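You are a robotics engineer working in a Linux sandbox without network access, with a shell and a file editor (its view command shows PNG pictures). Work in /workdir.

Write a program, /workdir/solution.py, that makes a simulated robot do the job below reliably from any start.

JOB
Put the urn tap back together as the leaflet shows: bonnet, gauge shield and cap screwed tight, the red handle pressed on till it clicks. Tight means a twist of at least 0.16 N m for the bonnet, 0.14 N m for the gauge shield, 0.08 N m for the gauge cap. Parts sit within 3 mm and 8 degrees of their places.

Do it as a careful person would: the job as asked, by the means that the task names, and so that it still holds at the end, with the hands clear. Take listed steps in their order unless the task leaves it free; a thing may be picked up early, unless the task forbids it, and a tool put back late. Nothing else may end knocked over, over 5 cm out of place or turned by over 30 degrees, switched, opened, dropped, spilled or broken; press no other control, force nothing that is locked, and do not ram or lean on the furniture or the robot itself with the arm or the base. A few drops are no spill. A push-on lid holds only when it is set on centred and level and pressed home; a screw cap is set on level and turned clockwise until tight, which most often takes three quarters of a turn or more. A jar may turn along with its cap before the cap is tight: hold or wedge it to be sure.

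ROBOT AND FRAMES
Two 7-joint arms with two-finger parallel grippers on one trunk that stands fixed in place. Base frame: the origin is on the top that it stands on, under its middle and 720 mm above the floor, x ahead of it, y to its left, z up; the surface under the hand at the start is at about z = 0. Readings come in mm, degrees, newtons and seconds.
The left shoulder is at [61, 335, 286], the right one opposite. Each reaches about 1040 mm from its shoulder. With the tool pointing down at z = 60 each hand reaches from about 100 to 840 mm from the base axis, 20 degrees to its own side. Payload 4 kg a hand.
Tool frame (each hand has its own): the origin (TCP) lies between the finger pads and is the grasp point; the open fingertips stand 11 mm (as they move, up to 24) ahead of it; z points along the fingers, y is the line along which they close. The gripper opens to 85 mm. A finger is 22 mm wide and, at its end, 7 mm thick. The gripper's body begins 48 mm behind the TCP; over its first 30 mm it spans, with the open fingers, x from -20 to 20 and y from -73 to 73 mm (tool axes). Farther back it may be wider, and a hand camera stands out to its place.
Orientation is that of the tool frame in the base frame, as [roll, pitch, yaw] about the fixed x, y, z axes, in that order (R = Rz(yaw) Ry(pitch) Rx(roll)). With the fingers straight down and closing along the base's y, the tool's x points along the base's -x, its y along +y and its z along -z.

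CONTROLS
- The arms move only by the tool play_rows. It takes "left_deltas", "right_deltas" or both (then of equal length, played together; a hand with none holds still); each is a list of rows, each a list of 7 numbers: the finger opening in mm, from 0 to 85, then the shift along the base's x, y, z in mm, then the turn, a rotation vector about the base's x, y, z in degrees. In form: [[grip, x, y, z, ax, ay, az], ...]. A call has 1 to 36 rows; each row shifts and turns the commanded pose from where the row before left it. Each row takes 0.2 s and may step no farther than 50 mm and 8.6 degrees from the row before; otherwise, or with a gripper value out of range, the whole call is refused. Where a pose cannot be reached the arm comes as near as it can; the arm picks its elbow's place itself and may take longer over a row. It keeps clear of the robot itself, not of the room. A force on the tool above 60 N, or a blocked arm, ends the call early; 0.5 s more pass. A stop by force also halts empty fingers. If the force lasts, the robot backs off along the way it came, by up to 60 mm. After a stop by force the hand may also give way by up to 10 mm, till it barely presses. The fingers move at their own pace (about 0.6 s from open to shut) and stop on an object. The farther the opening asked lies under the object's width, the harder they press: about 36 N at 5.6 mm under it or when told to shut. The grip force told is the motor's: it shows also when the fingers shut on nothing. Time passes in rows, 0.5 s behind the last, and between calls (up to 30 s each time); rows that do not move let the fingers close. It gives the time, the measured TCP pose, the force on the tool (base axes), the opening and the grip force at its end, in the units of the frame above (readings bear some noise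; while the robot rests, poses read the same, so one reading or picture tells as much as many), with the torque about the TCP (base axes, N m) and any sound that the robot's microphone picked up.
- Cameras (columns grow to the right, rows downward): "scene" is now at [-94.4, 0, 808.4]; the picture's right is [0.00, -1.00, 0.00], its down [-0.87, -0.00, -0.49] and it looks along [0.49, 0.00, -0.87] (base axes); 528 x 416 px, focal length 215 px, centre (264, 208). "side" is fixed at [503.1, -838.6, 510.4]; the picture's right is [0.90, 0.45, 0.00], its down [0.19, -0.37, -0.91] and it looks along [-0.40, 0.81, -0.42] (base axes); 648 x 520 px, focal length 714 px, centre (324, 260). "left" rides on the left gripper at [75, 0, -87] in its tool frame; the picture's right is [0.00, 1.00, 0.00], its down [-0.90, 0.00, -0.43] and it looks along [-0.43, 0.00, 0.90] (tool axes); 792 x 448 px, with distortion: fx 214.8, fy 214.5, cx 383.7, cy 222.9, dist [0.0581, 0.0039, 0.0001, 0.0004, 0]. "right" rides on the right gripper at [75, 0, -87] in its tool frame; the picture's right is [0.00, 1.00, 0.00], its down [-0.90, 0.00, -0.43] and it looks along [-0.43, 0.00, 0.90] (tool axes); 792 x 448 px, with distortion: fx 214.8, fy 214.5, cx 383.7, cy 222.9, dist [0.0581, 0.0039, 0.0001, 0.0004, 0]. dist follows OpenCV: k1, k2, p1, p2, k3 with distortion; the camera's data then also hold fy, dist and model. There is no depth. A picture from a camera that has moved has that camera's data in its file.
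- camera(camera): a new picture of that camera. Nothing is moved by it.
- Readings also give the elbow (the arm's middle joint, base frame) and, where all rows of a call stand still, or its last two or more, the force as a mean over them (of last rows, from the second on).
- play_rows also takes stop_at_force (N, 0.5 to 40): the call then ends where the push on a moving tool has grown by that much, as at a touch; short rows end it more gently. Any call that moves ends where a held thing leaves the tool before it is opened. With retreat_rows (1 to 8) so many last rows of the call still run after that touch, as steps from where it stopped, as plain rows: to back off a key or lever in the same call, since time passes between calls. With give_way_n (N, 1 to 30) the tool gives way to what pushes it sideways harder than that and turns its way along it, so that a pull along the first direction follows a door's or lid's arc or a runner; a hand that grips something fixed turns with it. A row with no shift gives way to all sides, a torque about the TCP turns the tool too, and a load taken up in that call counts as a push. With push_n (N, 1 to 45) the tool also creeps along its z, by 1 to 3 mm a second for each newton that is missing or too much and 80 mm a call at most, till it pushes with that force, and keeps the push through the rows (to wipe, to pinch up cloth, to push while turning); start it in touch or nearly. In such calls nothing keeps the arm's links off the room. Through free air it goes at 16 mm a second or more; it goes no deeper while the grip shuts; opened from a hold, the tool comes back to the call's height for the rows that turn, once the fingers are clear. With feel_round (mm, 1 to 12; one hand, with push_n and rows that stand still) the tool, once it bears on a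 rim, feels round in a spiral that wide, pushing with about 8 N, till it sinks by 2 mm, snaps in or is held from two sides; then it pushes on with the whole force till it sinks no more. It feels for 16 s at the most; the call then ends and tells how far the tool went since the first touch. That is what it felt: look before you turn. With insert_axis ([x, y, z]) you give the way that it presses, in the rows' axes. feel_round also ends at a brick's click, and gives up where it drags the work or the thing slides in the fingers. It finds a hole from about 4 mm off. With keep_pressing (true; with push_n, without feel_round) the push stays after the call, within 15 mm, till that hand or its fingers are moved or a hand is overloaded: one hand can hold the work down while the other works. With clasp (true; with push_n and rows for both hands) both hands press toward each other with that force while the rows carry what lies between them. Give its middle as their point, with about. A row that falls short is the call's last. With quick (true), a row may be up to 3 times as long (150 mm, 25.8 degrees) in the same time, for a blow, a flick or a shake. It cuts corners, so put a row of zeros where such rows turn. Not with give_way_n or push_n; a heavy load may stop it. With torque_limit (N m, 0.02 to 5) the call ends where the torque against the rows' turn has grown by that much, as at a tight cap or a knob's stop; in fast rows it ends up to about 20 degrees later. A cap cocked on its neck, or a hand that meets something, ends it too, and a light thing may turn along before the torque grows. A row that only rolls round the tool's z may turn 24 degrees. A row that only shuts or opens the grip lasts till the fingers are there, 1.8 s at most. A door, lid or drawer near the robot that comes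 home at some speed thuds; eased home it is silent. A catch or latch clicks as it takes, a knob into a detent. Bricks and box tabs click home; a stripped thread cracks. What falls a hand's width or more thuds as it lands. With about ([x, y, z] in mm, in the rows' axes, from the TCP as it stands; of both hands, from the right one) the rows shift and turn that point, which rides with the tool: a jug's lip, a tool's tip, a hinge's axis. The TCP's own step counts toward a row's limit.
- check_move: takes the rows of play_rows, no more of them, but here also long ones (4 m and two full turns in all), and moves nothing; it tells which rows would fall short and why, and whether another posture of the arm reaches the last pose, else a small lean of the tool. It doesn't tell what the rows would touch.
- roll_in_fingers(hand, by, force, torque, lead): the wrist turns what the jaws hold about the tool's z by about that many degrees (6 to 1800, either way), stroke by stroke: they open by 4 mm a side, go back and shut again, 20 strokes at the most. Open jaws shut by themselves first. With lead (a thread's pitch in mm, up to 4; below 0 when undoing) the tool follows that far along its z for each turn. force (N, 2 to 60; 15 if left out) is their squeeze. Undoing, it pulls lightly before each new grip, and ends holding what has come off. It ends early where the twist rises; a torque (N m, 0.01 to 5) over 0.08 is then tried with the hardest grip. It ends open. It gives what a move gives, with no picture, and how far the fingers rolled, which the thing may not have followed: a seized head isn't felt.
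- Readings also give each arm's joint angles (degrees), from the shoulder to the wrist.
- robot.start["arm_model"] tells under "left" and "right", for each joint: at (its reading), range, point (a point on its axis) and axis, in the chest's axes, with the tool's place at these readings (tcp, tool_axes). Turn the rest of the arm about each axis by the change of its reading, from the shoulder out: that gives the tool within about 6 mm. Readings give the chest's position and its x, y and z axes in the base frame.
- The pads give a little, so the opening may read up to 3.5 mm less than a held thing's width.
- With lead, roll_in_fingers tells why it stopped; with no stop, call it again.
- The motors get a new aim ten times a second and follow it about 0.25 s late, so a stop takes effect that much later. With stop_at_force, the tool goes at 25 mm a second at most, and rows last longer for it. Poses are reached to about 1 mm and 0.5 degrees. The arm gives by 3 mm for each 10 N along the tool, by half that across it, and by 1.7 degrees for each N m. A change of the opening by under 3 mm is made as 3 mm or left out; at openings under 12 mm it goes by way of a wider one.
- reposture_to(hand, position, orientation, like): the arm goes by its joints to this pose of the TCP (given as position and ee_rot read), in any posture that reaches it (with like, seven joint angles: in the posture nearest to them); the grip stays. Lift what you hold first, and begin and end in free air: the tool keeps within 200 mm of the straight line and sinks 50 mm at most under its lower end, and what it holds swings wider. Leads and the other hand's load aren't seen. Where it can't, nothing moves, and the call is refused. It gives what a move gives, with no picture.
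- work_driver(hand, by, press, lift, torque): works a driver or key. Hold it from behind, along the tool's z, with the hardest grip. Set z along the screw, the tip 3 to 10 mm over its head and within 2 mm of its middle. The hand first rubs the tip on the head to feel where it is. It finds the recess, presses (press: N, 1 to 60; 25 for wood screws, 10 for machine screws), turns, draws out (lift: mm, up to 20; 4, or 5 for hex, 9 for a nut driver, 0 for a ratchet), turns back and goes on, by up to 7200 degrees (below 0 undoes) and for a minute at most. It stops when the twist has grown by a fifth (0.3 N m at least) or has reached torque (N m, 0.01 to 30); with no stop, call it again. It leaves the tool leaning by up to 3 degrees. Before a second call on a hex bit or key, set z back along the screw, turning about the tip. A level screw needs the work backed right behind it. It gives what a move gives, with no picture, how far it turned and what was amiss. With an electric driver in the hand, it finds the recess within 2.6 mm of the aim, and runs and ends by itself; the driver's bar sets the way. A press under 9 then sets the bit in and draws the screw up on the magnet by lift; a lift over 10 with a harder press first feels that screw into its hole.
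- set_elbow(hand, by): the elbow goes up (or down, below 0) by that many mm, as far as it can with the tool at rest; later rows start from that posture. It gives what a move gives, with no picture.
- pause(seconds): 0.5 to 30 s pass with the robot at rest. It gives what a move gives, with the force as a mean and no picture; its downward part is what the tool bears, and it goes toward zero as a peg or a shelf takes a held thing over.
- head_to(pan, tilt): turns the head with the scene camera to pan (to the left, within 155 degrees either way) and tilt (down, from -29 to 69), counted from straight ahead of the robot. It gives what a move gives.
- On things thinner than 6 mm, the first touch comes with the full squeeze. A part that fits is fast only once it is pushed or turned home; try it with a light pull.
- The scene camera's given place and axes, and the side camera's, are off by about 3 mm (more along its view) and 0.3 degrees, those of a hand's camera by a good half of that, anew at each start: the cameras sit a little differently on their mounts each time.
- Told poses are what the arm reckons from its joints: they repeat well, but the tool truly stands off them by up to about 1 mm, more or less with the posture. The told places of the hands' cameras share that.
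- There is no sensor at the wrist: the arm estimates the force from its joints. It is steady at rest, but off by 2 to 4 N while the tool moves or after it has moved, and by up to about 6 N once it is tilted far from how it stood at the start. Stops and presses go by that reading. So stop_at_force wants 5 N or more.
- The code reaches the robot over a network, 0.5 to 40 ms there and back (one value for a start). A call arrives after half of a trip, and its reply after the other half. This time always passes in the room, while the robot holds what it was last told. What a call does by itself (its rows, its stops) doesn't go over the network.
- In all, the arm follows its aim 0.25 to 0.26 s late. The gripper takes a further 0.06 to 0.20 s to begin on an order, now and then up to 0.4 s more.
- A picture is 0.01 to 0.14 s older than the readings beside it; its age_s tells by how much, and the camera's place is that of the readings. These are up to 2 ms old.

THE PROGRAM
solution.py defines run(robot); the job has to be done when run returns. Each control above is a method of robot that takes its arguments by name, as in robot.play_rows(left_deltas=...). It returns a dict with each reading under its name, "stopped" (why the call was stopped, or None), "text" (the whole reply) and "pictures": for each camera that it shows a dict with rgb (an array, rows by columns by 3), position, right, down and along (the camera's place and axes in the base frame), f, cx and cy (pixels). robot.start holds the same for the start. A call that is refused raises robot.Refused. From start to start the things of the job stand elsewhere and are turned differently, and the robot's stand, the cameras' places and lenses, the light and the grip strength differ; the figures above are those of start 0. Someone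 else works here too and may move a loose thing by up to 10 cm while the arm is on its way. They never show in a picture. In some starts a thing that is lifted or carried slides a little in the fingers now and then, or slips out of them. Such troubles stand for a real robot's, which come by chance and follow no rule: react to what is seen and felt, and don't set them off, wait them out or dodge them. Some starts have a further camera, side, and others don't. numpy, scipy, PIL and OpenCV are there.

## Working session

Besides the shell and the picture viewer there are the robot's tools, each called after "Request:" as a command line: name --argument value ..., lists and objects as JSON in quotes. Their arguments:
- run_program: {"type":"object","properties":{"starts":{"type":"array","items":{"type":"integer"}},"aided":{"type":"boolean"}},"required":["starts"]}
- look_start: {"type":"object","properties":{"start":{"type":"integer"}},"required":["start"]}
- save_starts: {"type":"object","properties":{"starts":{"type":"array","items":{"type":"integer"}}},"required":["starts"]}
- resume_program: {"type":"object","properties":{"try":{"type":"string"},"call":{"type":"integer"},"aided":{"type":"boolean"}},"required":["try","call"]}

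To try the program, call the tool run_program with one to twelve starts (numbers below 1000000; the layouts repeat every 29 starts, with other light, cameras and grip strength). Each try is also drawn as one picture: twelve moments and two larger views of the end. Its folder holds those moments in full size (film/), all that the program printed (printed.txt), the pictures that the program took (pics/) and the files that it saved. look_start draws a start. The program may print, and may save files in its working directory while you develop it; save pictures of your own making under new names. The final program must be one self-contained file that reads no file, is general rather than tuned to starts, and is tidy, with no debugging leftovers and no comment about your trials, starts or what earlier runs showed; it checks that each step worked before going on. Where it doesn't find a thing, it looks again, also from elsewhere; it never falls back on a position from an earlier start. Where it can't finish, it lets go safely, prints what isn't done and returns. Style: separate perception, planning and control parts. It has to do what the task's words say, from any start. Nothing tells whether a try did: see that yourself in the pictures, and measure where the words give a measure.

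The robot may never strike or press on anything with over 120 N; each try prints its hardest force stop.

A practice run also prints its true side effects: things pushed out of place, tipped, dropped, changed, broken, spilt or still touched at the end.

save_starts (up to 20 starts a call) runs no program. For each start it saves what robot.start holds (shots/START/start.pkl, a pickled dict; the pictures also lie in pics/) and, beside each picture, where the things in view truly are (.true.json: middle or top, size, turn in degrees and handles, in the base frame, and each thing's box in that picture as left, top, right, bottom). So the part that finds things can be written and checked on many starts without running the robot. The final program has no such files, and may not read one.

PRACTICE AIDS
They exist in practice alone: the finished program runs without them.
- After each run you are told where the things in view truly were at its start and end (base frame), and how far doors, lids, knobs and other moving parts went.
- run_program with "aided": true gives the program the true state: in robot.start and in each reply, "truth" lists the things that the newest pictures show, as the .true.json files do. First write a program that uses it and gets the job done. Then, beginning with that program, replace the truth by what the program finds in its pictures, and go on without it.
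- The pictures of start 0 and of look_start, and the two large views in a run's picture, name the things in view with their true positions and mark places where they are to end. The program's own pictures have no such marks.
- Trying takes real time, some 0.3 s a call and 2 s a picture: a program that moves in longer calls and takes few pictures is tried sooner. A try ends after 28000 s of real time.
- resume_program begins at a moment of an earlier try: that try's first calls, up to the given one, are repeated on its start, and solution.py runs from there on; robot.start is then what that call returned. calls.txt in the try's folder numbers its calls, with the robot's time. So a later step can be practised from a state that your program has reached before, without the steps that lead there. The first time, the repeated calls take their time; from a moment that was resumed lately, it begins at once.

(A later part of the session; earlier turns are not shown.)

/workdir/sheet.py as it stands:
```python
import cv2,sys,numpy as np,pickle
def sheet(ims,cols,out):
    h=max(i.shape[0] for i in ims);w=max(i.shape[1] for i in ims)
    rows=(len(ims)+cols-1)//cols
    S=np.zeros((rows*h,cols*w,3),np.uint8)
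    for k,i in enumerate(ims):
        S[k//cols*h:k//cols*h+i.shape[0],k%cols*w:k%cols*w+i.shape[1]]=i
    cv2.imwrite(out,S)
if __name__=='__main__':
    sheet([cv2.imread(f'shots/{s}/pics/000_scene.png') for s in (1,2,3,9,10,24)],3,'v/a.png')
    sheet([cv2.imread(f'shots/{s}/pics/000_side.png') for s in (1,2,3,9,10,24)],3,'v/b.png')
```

```bash
cd /workdir && cat src/p_*.py
```

```text
# ======================================================================================
# The job
# ======================================================================================

TRIES_A_STEP, MOVES_A_FETCH, AIMS_A_GRIP, PLANS_A_CHOICE, ROUTES_A_PLAN = 14, 7, 3, 60, 2
ABOVE_THE_TAP = 205.0
NUDGES = ((0, 0), (0, 0), (0.8, 0), (0, 0), (-0.8, 0), (0, 0.8), (0, 0), (0, -0.8))  # of the aim, along the tool's x and y


class Assembler:
    """Carries out the leaflet's steps, with one arm at work and the other parked."""

    def __init__(self, robot):
        self.arms = Body(robot).arms
        self.scene = Scene([arm.model.foot for arm in self.arms.values()])
        self.planner = Planner(self.scene, {hand: arm.model for hand, arm in self.arms.items()})
        self.arm = None  # the one that is not parked
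        self.spots = {name: [] for name in PARTS}  # where each part has been put down

    # ---- getting about

    def routes(self, arm, goal):
        return self.planner.routes(arm.hand, arm.aim, arm.twist, goal, hand_points(arm.opening, arm.load),
                                   lowest=0 if arm.load else ABOVE_THE_TAP + 25)

    @staticmethod
    def follow(arm, legs):
        for leg, shift in zip(legs, (CAREFUL, FAST, CAREFUL)):
            if max(arm.aim.gap(leg[-1])) > 0.5:
                arm.move(*leg, shift=shift, rest=int(leg is legs[-1] or max(leg[-1].gap(legs[-1][-1])) < 0.5))

    def park(self, arm):
        """Take an arm out of the way, high and to its own side."""
        goal = arm.model.station(*PARK)
        climbs = self.planner.climbs(arm.hand, arm.aim, max(arm.aim.p[2], goal.p[2] + 40))
        ways = chain(islice(self.routes(arm, goal), 0, 15, 2) if self.scene.clutter is not None else (),
                     ([up, arm.model.arc(up[-1], goal, arm.twist), [goal]] for up in climbs))
        if legs := next((legs for legs in ways if arm.reaches(sum(legs, []))), None):
            self.follow(arm, legs)
        else:
            arm.play(arm.steps(climbs[0], CAREFUL))
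            if not arm.reposture(goal.at_height(climbs[0][-1].p[2])):
                raise Trouble("the arm finds no way to its side")
        if abs(arm.joints - arm.usual_posture(arm.aim)).max() > 30:
            arm.reposture(arm.aim)
        self.arm = None

    def begin(self, plans):
        """Go to the first pose of the first plan that an arm can carry out, and return that plan, or None."""
        if self.arm:
            self.arm.raise_elbow()
        for plan in islice(plans, PLANS_A_CHOICE):
            arm = self.arms[plan.hand]
            if self.arm not in (None, arm):
                self.park(self.arm)
            if not arm.load and abs(arm.opening - plan.opening) > 3:
                arm.set_opening(plan.opening)
            routes = (legs for legs in islice(self.routes(arm, plan.poses[0]), 3 * ROUTES_A_PLAN)
                      if self.planner.arm_stays_clear(arm.hand, arm.joints, [arm.aim, *sum(legs, []), *plan.poses[1:]]))
            for legs in islice(routes, ROUTES_A_PLAN):
                if arm.reaches(sum(legs, []) + plan.poses[1:]):
                    self.arm = arm
                    self.follow(arm, legs)
                    return plan
        return None

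    # ---- looking

    def survey(self, name):
        """Look over the whole table, from further places too if the part or the tap is not seen."""
        if self.arm:
            self.park(self.arm)
        views = []
        for stations in SURVEYS:
            for arm in self.arms.values():
                self.arm = arm
                arm.set_opening(85)
                for station in stations:
                    way = arm.model.arc(arm.aim, arm.model.station(*station), arm.twist)
                    if arm.reaches(way):
                        arm.move(*way, shift=FAST, rest=1)
                        views.append(arm.picture())
                self.park(arm)
            self.scene.survey(views)
            if name in self.scene.loose:
                return
        raise Trouble("it is not to be seen" if self.scene.tap else "the tap is not to be seen")

    def loaded_picture(self):
        """Take a picture, make sure in it that the held part has not slid, and return what else it shows."""
        arm, view = self.arm, self.arm.picture()
        if self.scene.sight_load(arm.load, view, arm.pose, arm.opening):
            raise Trouble("it has slid in the fingers")
        return view.cover(arm.load.kind.shape.placed(arm.pose @ arm.load.pose))

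    # ---- handling parts

    def grasp(self, name, part, grip):
        """Go slowly to the grip, close the fingers on a part that has this pose, and return the load."""
        arm, kind, opening = self.arm, PARTS[name], self.arm.opening
        if not arm.creep(grip.p - arm.aim.p) and arm.pose.gap(grip)[0] > 2.5:
            raise Trouble("the fingers met something on their way to it")
        arm.close_on(kind)
        self.scene.loose.pop(name, None)
        if not (arm.holds and kind.width - 5 < arm.opening < opening - 5):
            raise Trouble("the fingers did not close on it")
        held = arm.pose.inverse() @ part
        held = held.turned(swing(held.axis, held.axis * [1, 0, 1]))
        self.scene.handled[name] = Load(name, Pose(held.p * [1, 0, 1], held.R), part.apply(kind.middle))
        return self.scene.handled[name]

    def take(self, name, plan, views):
        """Add two looks to the views of a part and take it as planned; tells whether it was where the plan has it."""
        arm = self.arm
        part = self.scene.loose[name] = plan.part
        for poses in ([], plan.poses[1:3]):
            if poses:
                arm.move(*(part @ plan.part.inverse() @ pose for pose in poses), rest=1)
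            views.append(arm.picture())
            if not self.scene.sight(name, views):
                return False
            part = self.scene.loose[name]
            distance, angle = part.gap(plan.part)
            if distance > 4 or angle > 12 or angle_between(part.axis, plan.part.axis) > 5:
                return False
        near, grip, lifted, out = (part @ plan.part.inverse() @ pose for pose in plan.poses[2:])
        arm.move(near)
        arm.load = self.grasp(name, part, grip)
        arm.move(lifted, shift=2 * SLOW)
        arm.move(out, rest=1)
        return True

    def take_back(self, step, inserters):
        """Take a part that is not right in the tap, and lift it out."""
        part = self.scene.loose.pop(step.part)
        plan = self.begin(self.planner.extractions(step, part, inserters))
        if not plan:
            raise Trouble("no hand can get at it")
        arm = self.arm
        arm.move(*plan.poses[1:3])
        load = self.grasp(step.part, part, plan.poses[3])
        if step.torque:
            arm.roll(-1500, torque=1)
            arm.close_on(load.kind)
        arm.load = load
        arm.move(arm.aim.shifted(10 * Z), shift=SLOW)
        self.rise(step)

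    def set_down(self, inserters):
        """Put the held part on a free spot, upright if the grip allows."""
        arm, load = self.arm, self.arm.load
        self.scene.sight_load(load, arm.picture(), arm.pose, arm.opening)
        plan = self.begin(self.planner.set_downs(arm.hand, arm.aim, load, arm.opening, inserters, self.spots[load.name]))
        if not plan:
            raise Trouble("there is no place to put it down")
        self.spots[load.name].append(plan.part.apply(load.kind.middle))
        planned = load.pose
        self.scene.sight_load(load, arm.picture(), arm.pose, arm.opening)
        down = plan.poses[1] @ planned @ load.pose.inverse()
        down = down.shifted(max(1 - down.apply(hand_points(arm.opening))[:, 2].min(), 0) * Z)
        arm.move(down.shifted(20 * Z))
        arm.creep(-20.3 * Z)
        arm.let_go(plan.opening)
        self.scene.loose[load.name] = plan.part
        arm.move(arm.aim.backed(STAND_OFF + 10), shift=3 * SLOW)

    def fetch(self, step, inserters):
        """Get a part into a hand that reaches the tap, upright and held from straight above."""
        if step.part in self.scene.loose and self.scene.loose[step.part].p[2] > 50:
            self.take_back(step, inserters)
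            self.set_down(inserters)
        views = []
        for _ in range(MOVES_A_FETCH):
            if step.part not in self.scene.loose:
                views.clear()
                self.survey(step.part)
            plan = self.begin(self.planner.fetches(step.part, inserters))
            if not plan:
                del self.scene.loose[step.part]
                raise Trouble("no hand can get at it")
            if self.take(step.part, plan, views):
                if plan.direct:
                    return
                views.clear()
                self.set_down(inserters)
        if step.part in self.scene.loose:
            self.scene.rule_out(step.part, self.scene.loose.pop(step.part))
        raise Trouble("it could not be got into a good grip")

    def lower(self, step, plan, nudge):
        """Sight the held part's place and lower the part until it rests there; tells whether it went in."""
        arm = self.arm
        views = [self.loaded_picture()]
        arm.move(*plan.poses[1:3], rest=1)
        views.append(self.loaded_picture())
        meets, rests = self.scene.sight_target(step, views)
        meets, underside = meets + arm.aim.R @ [*nudge, 0], arm.load.pose.p

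        def height():
            return arm.pose.apply(underside)[2]

        def sink(by, shift=SLOW):
            goal = height() + by[2]
            if arm.creep(by, shift) or height() < rests[2] + 1.2:
                return True
            if step.torque:
                arm.feel_in()
                arm.creep(min(goal - height(), 0) * Z, shift)
            return height() < goal + 1.2

        arm.move(arm.aim.shifted((meets - arm.pose.apply(underside)) * LEVEL))
        lowest = rests[2] - 2 * bool(step.torque)
        entered = arm.line_up(meets + 2.5 * Z, underside) and sink(max(lowest - height(), -6.5) * Z, GENTLE)
        if entered and step.centred:
            entered = sink(rests + (step.centred - step.rests) * Z - arm.pose.apply(underside))
        if entered and height() > rests[2] + 1.2:
            sink((lowest - height()) * Z)
        self.scene.sight_load(arm.load, arm.picture(), arm.pose, arm.opening)
        return max(height(), arm.pose.apply(arm.load.pose.p)[2]) < rests[2] + step.play

    def insert(self, step, nudges):
        """Bring the held part into its place, with a slightly different aim after each miss."""
        arm = self.arm
        for nudge in islice(nudges, AIMS_A_GRIP):
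            plan = self.begin(self.planner.insertions(step, arm.hand, arm.load))
            if not plan:
                raise Trouble("the hand does not reach its place")
            if self.lower(step, plan, nudge):
                return
            arm.move(arm.aim.at_height(plan.poses[2].p[2]), shift=2 * SLOW)
        raise Trouble("it does not go in")

    def screw_tight(self, step):
        """Screw the part down till the twist is reached, and again to be sure that it no longer gives."""
        arm = self.arm
        for _ in range(6):
            tight, turned = arm.roll(400, step.torque)
            if tight and turned < 20:
                return
        raise Trouble("it does not get tight")

    def rise(self, step):
        """Draw the hand straight up, till it and its load are clear of the tap and of the part that was put in."""
        arm, kind = self.arm, PARTS[step.part]
        top = self.scene.tap.p[2] + max(step.clears, (step.home + kind.height) * (not arm.load))
        lowest = arm.aim.apply(hand_points(arm.opening, arm.load))[:, 2].min()
        arm.move(arm.aim.shifted(max(top + 15 - lowest, 0) * Z), shift=3 * SLOW)

    def inspect(self, step):
        """Look at a part's place, from another side too if need be; tells whether the part sits there."""
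        plans = self.planner.inspections(step)
        if arm := self.arm:
            plans.sort(key=lambda plan: (plan.hand != arm.hand, sum(arm.aim.gap(plan.poses[0]))))
        for first in (0, len(plans) // 3 + 1):
            if plan := self.begin(plans[first:]):
                views = [self.arm.picture()]
                self.arm.move(*plan.poses[1:], rest=1)
                if self.scene.sight_fitted(step, views + [self.arm.picture()]):
                    return True
        return False

    def inserters(self, step):
        """The hands that reach a part's place."""
        return [hand for hand in HANDS if self.planner.insertions(step, hand)] or list(HANDS)

    def assemble(self, step, nudges):
        """One try at one step of the leaflet."""
        if not self.scene.tap:
            self.survey(step.part)
        self.fetch(step, self.inserters(step))
        self.insert(step, nudges)
        if step.torque:
            self.screw_tight(step)
        else:
            self.arm.let_go(self.arm.opening + 10)
        self.rise(step)
        if step.clicks and not self.arm.press_till_click():
            raise Trouble("it does not click")
        if not self.inspect(step):
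            raise Trouble("it does not sit in its place")

    def get_clear(self, step):
        """After trouble, take the hand away from what it was at, and put down what it still holds."""
        arm = self.arm
        if not arm or not self.scene.tap:
            return
        if not arm.load:
            arm.set_opening(max(arm.opening, PARTS[step.part].width + 12))
        if level_distance(arm.aim.p, self.scene.tap.apply(step.x * X)) < 25:
            self.rise(step)
        elif arm.aim.p[2] < 100:
            arm.move(arm.aim.backed(STAND_OFF))
        if arm.load:
            self.set_down(self.inserters(step))

    def recover(self, step):
        """After trouble, get clear and look for a lost part in the tap; tells whether the step is done all the same."""
        self.get_clear(step)
        load = step.part not in self.scene.loose and self.scene.handled.get(step.part)
        if not (load and level_distance(load.last_place, self.scene.tap.apply(step.x * X)) < 90 and self.inspect(step)):
            return False
        if step.torque or step.clicks:  # nothing shows that it is fast, so it is put on anew
            self.scene.loose[step.part] = self.scene.fitted.pop(step.part)
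        return step.part in self.scene.fitted

    def carry_out(self, step):
        """Try a step until it is done; tells whether it is."""
        nudges = cycle(NUDGES)
        for tries in range(TRIES_A_STEP):
            try:
                if not (tries and self.recover(step)):
                    self.assemble(step, nudges)
                return True
            except Trouble as trouble:
                print(f"{PARTS[step.part].label}: {trouble}")
        return False

    def withdraw(self, step):
        """Leave the hand empty and out of the way."""
        with suppress(Trouble):
            self.get_clear(step)
        with suppress(Trouble):
            if self.arm and self.arm.load:
                self.arm.creep(-self.arm.aim.p[2] * Z)
                self.arm.let_go(self.arm.opening + 12)
            if self.arm:
                self.park(self.arm)

    def run(self):
        for arm in self.arms.values():
            with suppress(Trouble):
                self.park(arm)
        left = list(STEPS)
        while left and self.carry_out(left[0]):
            del left[0]
        self.withdraw(left[0] if left else STEPS[-1])
        if left:
            print("Not done:", ", ".join(PARTS[step.part].label for step in left))


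def run(robot):
    Assembler(robot).run()
```

```bash
cd /workdir && cat mk.sh wrap.py ed.py mkres.py tr.sh && cat rec.py st1.py && ls
```

```text
cat src/*.py dev.py > k.py
cat src/*.py wrap.py > solution.py


# ---------------- development wrapper (not part of the final program)
import pickle as _pk, time as _tm, traceback as _tb, threading as _th
np.set_printoptions(precision=1, suppress=True, linewidth=220)
_LONG = dict(cup='seat cup', stem='valve stem', spring='valve spring', bonnet='bonnet', handle='tap handle', seal='gauge seal',
             tube='sight tube', shield='gauge shield', cap='gauge cap')
_D = SimpleNamespace(out=None, pics=[], events=[], truth={}, n=0, t=0.0, depth=0, start=None)


def _say(*a):
    print('%3d %6.1f' % (_D.n, _D.t), *a, file=_D.out, flush=True)


class _Proxy:
    def __init__(s, robot):
        s._r, s.start, s.Refused = robot, robot.start, robot.Refused

    def __getattr__(s, name):
        def call(**k):
            _D.n += 1
            try:
                r = getattr(s._r, name)(**k)
            except s.Refused as e:
                _say('REFUSED', name, str(e)[:200])
                raise
            for t in r.get('truth') or []:
                _D.truth[t['name']] = dict(t, n=_D.n)
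            if name == 'check_move':
                if 'every row is in reach' not in r['text']:
                    _say('check_move NO', r['text'][:160].replace('\n', ' '))
                return r
            _D.t = r.get('t', _D.t)
            if name == 'camera':
                p = dict(r['pictures'][k['camera']])
                r['pictures'][k['camera']]['rgb'] = rgb = np.asarray(p['rgb'], np.uint8)
                p['rgb'] = cv2.imencode('.png', rgb)[1]
                _D.pics.append(dict(p, n=_D.n, key=rgb[::50, ::50].tobytes(), truth=r.get('truth')))
                _say('PIC', len(_D.pics) - 1, k['camera'])
                return r
            h = k.get('hand') or ('left' if 'left_deltas' in k else 'right')
            rows = k.get(h + '_deltas')
            m = __import__('re').search(r'hardest press[^:]*: *([0-9.]+)', r['text'])
            if m and m.group(1) != getattr(_D, 'hard', '0'): _D.hard = m.group(1); _say('HARDEST', _D.hard); print('ARM PRESS', _D.hard, 'at call', _D.n)
            if 'short' in r['text'] or 'reach' in r['text']: _say('TEXT', r['text'][r['text'].find('head pan'):][:400].replace('\n', ' '))
            o = {a: b for a, b in k.items() if not a.endswith('_deltas') and a not in ('hand', 'like', 'position', 'orientation')}
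            f = lambda a: np.array(r[h + a])
            _say(h[0], name[:4], (len(rows), np.sum(rows, 0)[1:4]) if rows else '', o or '', '->', f('_position'), 'F', f('_wrist_force'),
                 'w', r[h + '_width'], r[h + '_grasp_force'], 'q', np.round(f('_joint angles')).astype(int).tolist(), (r['stopped'] or '')[:90],
                 r.get('heard') or '', r.get('fingers rolled', ''))
            return r
        return call


def _pack(x):
    if isinstance(x, View):
        key = x.rgb[::50, ::50].tobytes()
        return ('view', next((i for i, p in enumerate(_D.pics) if p['key'] == key), -1), x.pose.p, x.pose.R, cv2.imencode('.png', x.covered)[1])
    if isinstance(x, Pose): return ('pose', x.p, x.R)
    if isinstance(x, Load): return ('load', x.name, _pack(x.pose), x.last_place)
    if isinstance(x, Step): return ('step', x.part)
    if isinstance(x, Kind): return ('kind', x.label)
    if isinstance(x, Match): return ('match', _pack(x.pose), x.score, x.colour)
    if isinstance(x, (list, tuple)): return [_pack(a) for a in x]
    if isinstance(x, dict): return {a: _pack(b) for a, b in x.items()}
    return x


def _desc(name, pose):
    if not pose: return 'none'
    k = PARTS[name]; t = _D.truth.get(_LONG[name])
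    s = '%s tilt %.0f yaw %.0f' % (pose.apply(k.middle), angle_between(pose.axis, Z), yaw_of(pose))
    return s + (' TRUE %s tilt %s (n%d)' % (t['centre'], t['tilt'], t['n']) if t else '')


def _trace(cls, name, report):
    inner = getattr(cls, name)
    def outer(self, *a, **k):
        state = _pack({f: getattr(self, f) for f in ('tap', 'block', 'loose', 'fitted', 'ruled_out', 'handled', 'wall')})
        args, t = _pack(a), _tm.process_time()
        _D.depth += 1
        try:
            r = inner(self, *a, **k)
        finally:
            _D.depth -= 1
        if not _D.depth:
            _D.events.append(dict(what=name, n=_D.n, state=state, args=args, result=_pack(r), truth=dict(_D.truth)))
            if name == 'survey' and self.clutter is not None:
                _D.events[-1]['maps'] = (self.free, self.clutter.clip(-100, 120).round().astype(np.int8), self.strange)
            _say('E%d' % (len(_D.events) - 1), name.upper(), '%.1fs' % (_tm.process_time() - t), report(self, r, *a))
        return r
    setattr(cls, name, outer)


_trace(Scene, 'survey', lambda s, r, *a: 'wall %s tap %s block %s\n' % (s.wall, s.tap and (s.tap.p, round(yaw_of(s.tap), 1)), s.block and s.block.p)
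       + '\n'.join('      %s %s' % (n, _desc(n, s.loose.get(n))) for n in PARTS if n not in s.fitted))
_trace(Scene, 'sight', lambda s, r, n, *a: n + ' ' + _desc(n, s.loose.get(n)))
_trace(Scene, 'sight_load', lambda s, r, load, v, tool, *a: '%s slid %s %.2f %.2f held %s ax %s | %s' % (load.name, r, s.dbg[0].score, s.dbg[1].score, load.pose.p, load.pose.axis * 57.3, _desc(load.name, tool @ load.pose)))
_trace(Scene, 'sight_target', lambda s, r, *a: 'meets %s rests %s tap %s' % (*r, s.tap.p))
for _n in ('sight_fitted',):
    if hasattr(Scene, _n):
        _trace(Scene, _n, lambda s, r, step, *a: '%s %s | %s' % (step.part, r, _desc(step.part, s.fitted.get(step.part) or s.loose.get(step.part))))
_mit = Scene.match_in_tap
def _mit2(s, n, g, *a):
    o = _mit(s, n, g, *a); r = s.dbg; _say('MATCH score %.2f col %.2f off %s | %s' % (r.score, r.colour, r.pose.p - g.p, _desc(n, r.pose))); return o
Scene.match_in_tap = _mit2


def _mark(name, report=lambda *a: ''):
    inner = getattr(Assembler, name)
    def outer(self, *a, **k):
        _say('>>', name, report(*a, **k))
        try:
            return inner(self, *a, **k)
        except Trouble as e:
            _say('!! TROUBLE in', name, e)
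            raise
    setattr(Assembler, name, outer)


_mark('assemble', lambda step, *a: '=================== ' + step.part)
_mark('take', lambda n, p, *a: '%s cost %.1f lean %.0f' % (p.hand, p.cost, angle_between(p.poses[3].axis, -Z)))
for _n in ('take_back', 'set_down', 'lower', 'inspect', 'recover', 'survey'):
    _mark(_n, lambda *a, **k: '')
_run = run


def run(robot):
    _D.out = open('trace.txt', 'w')
    for t in robot.start.get('truth') or []:
        _D.truth[t['name']] = dict(t, n=0)
    try:
        _run(_Proxy(robot))
    except BaseException:
        _say(_tb.format_exc())
        print(_tb.format_exc()[-600:])
    finally:
        print('calls', _D.n, 't', _D.t, 'cpu %.0f' % _tm.process_time())
        for i in range(0, len(_D.pics), 50): _pk.dump(_D.pics[i:i + 50], open('recpics%03d.pkl' % i, 'wb'))
        _pk.dump(dict(events=_D.events, start={k: v for k, v in robot.start.items() if k != 'pictures'}), open('rec.pkl', 'wb'))
def sub(f,a,b,n=1):
    f=f if '/' in f or f.endswith('.py') else __import__('glob').glob(f'src/{f}_*.py')[0]
    s=open(f).read(); assert s.count(a)>=1,(f,a); open(f,'w').write(s.replace(a,b) if n==0 else s.replace(a,b,n))
def between(f,a,b,new):
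    """replace from the start of a up to (not including) b; b None = end of file"""
    f=__import__('glob').glob(f'src/{f}_*.py')[0]
    s=open(f).read(); i=s.index(a); j=s.index(b,i) if b else len(s); open(f,'w').write(s[:i]+new+s[j:])
# mkres.py RUN START CALL prelude.py : solution.py for resume_program; prelude defines go(job, robot)
from rec import *
import base64,zlib,subprocess
run,s,call=map(int,sys.argv[1:4]); R=Rec(run,s)
ev=[i for i,e in enumerate(R.events) if e['n']<=call]; e=R.events[ev[-1]+1 if ev[-1]+1<len(R.events) else ev[-1]]
mounts={}
for i,x in enumerate(R.events):
    if x['what']=='sight_load':
        _,v,tool,_=R.un(x['args']); h=R.pics[v.index].get('hand') or None
        # which hand: the trace names it
        h=[l.split()[4] for l in open(R.dir+'/trace.txt') if ' PIC %d '%v.index in l][0]
        m=tool.inverse()@v.pose; mounts[h]=(m.p,m.R)
for h in HANDS: mounts.setdefault(h,list(mounts.values())[0])
keep={k:R.start[k] for k in('arm_model','chest position','chest axes')}
blob=base64.b64encode(zlib.compress(pickle.dumps(dict(start=keep,mounts=mounts,state=e['state'])))).decode()
subprocess.run('sh mk.sh',shell=True)
open('solution.py','a').write('''
import base64,zlib
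_S=_pk.loads(zlib.decompress(base64.b64decode(%r)))
def _un(x):
    if isinstance(x,tuple) and x[0]=='pose': return Pose(x[1],x[2])
    if isinstance(x,dict): return {a:_un(b) for a,b in x.items()}
    return x
camera_mount=lambda picture,tool: Pose(*_S['mounts'][picture])
def _run(robot):
    robot.start={**robot.start,**_S['start'],'pictures':{h:h for h in HANDS}}
    job=Assembler(robot)
    for f in('tap','block','loose','fitted'): setattr(job.scene,f,_un(_S['state'][f]))
    go(job,robot)
'''%blob+open(sys.argv[4]).read())
#!/bin/sh
# tr.sh run start : events only
f=$(ls -d runs/$(printf %03d ${1#0})_start${2:-*})/trace.txt
grep -E "TROUBLE|SIGHT|MATCH|>>|REFUSED|check_move|roll|stopped|thud|snap|push_n|SURVEY" $f | cut -c1-${3:-190}
from k import *
class Rec:
    def __init__(s,run,start=None):
        d=glob.glob(f'runs/{int(run):03d}_start{"*" if start is None else start}')[0]; s.dir=d
        s.__dict__.update(pickle.load(open(d+'/rec.pkl','rb')))
        if 'pics' not in s.__dict__: s.pics=sum((pickle.load(open(f,'rb')) for f in sorted(glob.glob(d+'/recpics*.pkl'))),[])
        if 'arm_model' not in s.start: s.start=pickle.load(open(glob.glob('runs/034_start'+d.split('start')[1])[0]+'/rec.pkl','rb'))['start']
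        st=s.start; chest=Pose(np.array(st["chest position"],float),Rotation.from_matrix(np.array(st["chest axes"],float).T).as_matrix())
        s.A={h:ArmModel(st['arm_model'][h],chest) for h in HANDS}; s.views={}
    def pic(s,i):
        p=dict(s.pics[i]); p['rgb']=cv2.imdecode(p['rgb'],1); return p
    def un(s,x):
        if isinstance(x,tuple):
            if x[0]=='view':
                if x[1] not in s.views: s.views[x[1]]=View(s.pic(x[1]))
                v=copy(s.views[x[1]]); v.pose=Pose(x[2],x[3]); v.covered=cv2.imdecode(x[4],0); v.index=x[1]; return v
            if x[0]=='pose': return Pose(x[1],x[2])
            if x[0]=='load': return Load(x[1],s.un(x[2]),*x[3:])
            if x[0]=='step': return step_of(x[1])
            if x[0]=='kind': return next(k for k in [TAP,BLOCK,*PARTS.values()] if k.label==x[1])
            if x[0]=='match': return Match(s.un(x[1]),x[2],0,x[3])
        if isinstance(x,list): return [s.un(a) for a in x]
        if isinstance(x,dict): return {a:s.un(b) for a,b in x.items()}
        return x
    def event(s,i):
        e=s.events[i]; sc=Scene([s.A[h].foot for h in HANDS]); sc.__dict__.update(s.un(e['state']))
        for o in s.events[:i+1]:
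            if 'maps' in o:
                sc.free,sc.clutter=o['maps'][0],o['maps'][1].astype(float)
                if o is not e and len(o['maps'])>2: sc.strange=o['maps'][2]
        if e['what']!='survey': sc.wall=sc.wall or 700
        return sc,s.un(e['args']),e
def edgepts(shape,pose,v):
    p,_=shape.edges(pose.local(v.pose.p)); return pose.apply(p)
def truepose(name,e):
    t=e['truth'].get(PARTS[name].label); return t and np.array(t['centre'])
import glob,re,sys,collections
low=collections.defaultdict(list)
for d in sorted(sum((glob.glob(f'runs/{int(r):03d}_start*') for r in sys.argv[1:]),[])):
    try: L=open(d+'/trace.txt').read().split('\n')
    except: continue
    part=None; cnt=collections.Counter()
    for i,l in enumerate(L):
        m=re.search(r'=== (\w+)',l)
        if m: part=m.group(1)
        if '>> lower' in l: cnt[part]+=1
        if 'TROUBLE in assemble it has slipped' in l or 'TROUBLE in recover it has slipped' in l:
            prev=[x for x in L[i-4:i] if ' play ' in x][-1]; where=re.search(r'TROUBLE in (\w+)',L[i-1]); 
            nxt=next((x for x in L[i:] if x.startswith('      '+part+' ')),'')
            print(d[5:],part,where.group(1) if where else 'travel',re.search(r'play \((\d+), array\((.*?)\)',prev).groups(),re.search(r'-> (\[.*?\])',prev).group(1),(re.search(r'row \d+',prev) or [''])[0],'|',nxt.strip()[:90])
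    for p,c in cnt.items(): low[p].append(c)
for p,c in low.items(): print(p,''.join(str(min(x,9)) for x in c))
dev.py
e1.py
e10.py
e11.py
e12.py
e2.py
e3.py
e4.py
e5.py
e6.py
e7.py
e8.py
e9.py
eB.py
ed.py
explib.py
fix1.py
fix10.py
fix11.py
fix2.py
fix3.py
fix4.py
fix5.py
fix6.py
fix7.py
fix8.py
fix9.py
gripcal.pkl
jab.py
jab2.py
jab3.py
k.py
mc.py
mk.sh
mkexp.py
mkres.py
o1.txt
o2.txt
pics
pre1.py
pre2.py
pre3.py
pre4.py
rec.py
runs
sheet.py
shots
show.py
sol_dev_034.py
solution.py
springcases.pkl
src
src_bak_037
src_bak_043
src_bak_049
src_bak_051
st1.py
start0
surv.py
t1.py
t10.py
t100.py
t101.py
t102.py
t103.py
t104.py
t105.py
t106.py
t107.py
t108.py
t109.py
t11.py
t12.py
t13.py
t14.py
t15.py
t16.py
t17.py
t18.py
t19.py
t2.py
t20.py
t21.py
t22.py
t3.py
t30.py
t31.py
t32.py
t33.py
t4.py
t40.py
t41.py
t42.py
t43.py
t44.py
t45.py
t46.py
t47.py
t48.py
t49.py
t5.py
t50.py
t51.py
t6.py
t60.py
t61.py
t62.py
t63.py
t64.py
t65.py
t66.py
t67.py
t68.py
t7.py
t70.py
t71.py
t72.py
t73.py
t74.py
t75.py
t76.py
t77.py
t78.py
t79.py
t8.py
t80.py
t9.py
t90.py
t91.py
t92.py
t93.py
t94.py
t95.py
t96.py
t97.py
tab.py
tab2.py
tapfit.pkl
tr.sh
v
wrap.py
x1.py
x2.py
```

```bash
cd /workdir && cat dev.py; ls tries 2>/dev/null | tail -15; df -h . | tail -1
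```

```text
import pickle,glob,json,sys,time
from sheet import sheet
np.set_printoptions(precision=2,suppress=True,linewidth=200)
def tri(obs):
    A=np.zeros((3,3));b=np.zeros(3)
    for v,px in obs:
        d=v.rays([px])[0];M=np.eye(3)-np.outer(d,d);A+=M;b+=M@v.pose.p
    p=np.linalg.solve(A,b)
    return p,[np.linalg.norm(v.project(p)-px).round(1) for v,px in obs]
def loadpic(f):
    d=json.load(open(f[:-4]+'.json')); d['rgb']=cv2.imread(f)[:,:,::-1].copy(); return d
def toolpose(r,h): return Pose(np.array(r[h+'_position'],float), Rotation.from_euler('xyz',r[h+'_ee_rot'],degrees=True).as_matrix())
def zoom(v,centre,half=50,k=5,pts=(),gain=1.0,cols=((0,0,255),(255,0,0),(0,255,255),(255,0,255))):
    c=np.round(v.project(np.array(centre,float)) if len(centre)==3 else centre).astype(int)
    hx,hy=(half,half) if np.isscalar(half) else half
    M=np.array([[k,0,(hx-c[0])*k],[0,k,(hy-c[1])*k]],float)
    im=cv2.warpAffine(cv2.convertScaleAbs(v.rgb[:,:,::-1],alpha=gain),M,(int(2*hx*k),int(2*hy*k)),flags=cv2.INTER_CUBIC)
    for P,col in zip(pts,cols):
        P=np.asarray(P,float)
        if len(P)==0: continue
        for u in (v.project(P) if P.shape[-1]==3 else P).reshape(-1,2):
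            u=M@[*u,1]
            if abs(u).max()<5000: cv2.circle(im,(int(u[0]*8),int(u[1]*8)),8,col,-1,cv2.LINE_AA,3)
    return im
def circ(c,r,n=60,R=np.eye(3)):
    a=np.linspace(0,2*np.pi,n,endpoint=False); return np.array(c)+r*np.stack([np.cos(a),np.sin(a),0*a],1)@R.T
def seg(a,b,n=20): return np.linspace(np.array(a,float),np.array(b,float),n)
def boxpts(lo,hi,n=15):
    c=np.array([[x,y,z] for x in (lo[0],hi[0]) for y in (lo[1],hi[1]) for z in (lo[2],hi[2])],float)
    return np.vstack([seg(c[i],c[j],n) for i in range(8) for j in range(i) if bin(i^j).count('1')==1])
from scipy.optimize import least_squares
MOUNT={'left':Pose(np.array([74.5,0.2,-86.7]),Rotation.from_matrix(np.array([[0,1,0],[-.903,0,-.43],[-.43,0,.903]]).T).as_matrix())}
def delta(v): return Pose(np.array(v[:3],float),Rotation.from_rotvec(np.radians(v[3:6])).as_matrix())
def paramfit(build,x0,views,prior=None,reaches=(5,3,2,1.5,1.5,1.2),verbose=True):
    """build(x,k,eye=None)->(shape,pose,campose); numeric fit with fixed sample topology per round"""
    x=np.array(x0,float)
    def raw(x,k):
        sh,pose,cp=build(x,k); eye=pose.local(cp.p)
        S=[]
        for piece,pp in sh.drawn:
            S.append(rawedges(piece,pp.local(eye),pp))
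        p,t=joined(S); return sh,pose,cp,eye,p,t
    for reach in reaches:
        data=[]
        for k,v in enumerate(views):
            sh,pose,cp,eye,p,t=raw(x,k); v.pose=cp
            keep=~sh.hides(p,eye)&v.sees(v.project(pose.apply(p)))
            u,n=v.normals(pose.apply(p[keep]),t[keep]@pose.R.T)
            o,w=v.nearest_edges(u,n,reach); data.append((keep,u+o[:,None]*n,n,np.sqrt(w/(1+(o/max(reach/3,0.35))**2))))
        def res(y):
            R=[]
            for k,v in enumerate(views):
                sh,pose,cp,eye,p,t=raw(y,k); v.pose=cp; keep,u,n,w=data[k]
                R.append(w*((v.project(pose.apply(p[keep]))-u)*n).sum(1))
            if prior is not None: R.append((y-x0)/np.array(prior)*0.8)
            return np.concatenate(R)
        r=least_squares(res,x,max_nfev=3,method='trf',x_scale='jac'); x=r.x
        res(x)
    if verbose: print('median res',np.median(abs(r.fun)))
    return x,data
def rawedges(piece,eye,pp):
    def ls(a,b,n): 
        return a+(np.arange(n)[:,None]+.5)/n*(b-a),np.tile(unit(b-a),(n,1))
    if isinstance(piece,Block):
        S=[ls(piece.corners[i],piece.corners[i|b],24) for i in range(8) for b in (1,2,4) if not i&b]
    else:
        a=np.linspace(0,2*np.pi,48,endpoint=False)
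        S=[(np.column_stack([r*np.cos(a),r*np.sin(a),h+0*a]),np.column_stack([-np.sin(a),np.cos(a),0*a])) for h,r in piece.rings]
        for (h0,r0),(h1,r1) in zip(piece.outline,piece.outline[1:]):
            if piece.sides and h1-h0>0.01:
                c=(r0+(r1-r0)/(h1-h0)*(eye[2]-h0))/max(np.hypot(*eye[:2]),1e-6)
                for s in (-1,1):
                    out=heading(bearing(eye)+s*np.degrees(np.arccos(np.clip(c,-1,1))))
                    k=1 if abs(c)<1 else 0.5
                    S.append(ls(k*r0*out+h0*Z,k*r1*out+h1*Z,12))
    p,t=joined(S); return pp.apply(p),t@pp.R.T
/dev/vda        252G  8.9G   73G  11% /
```

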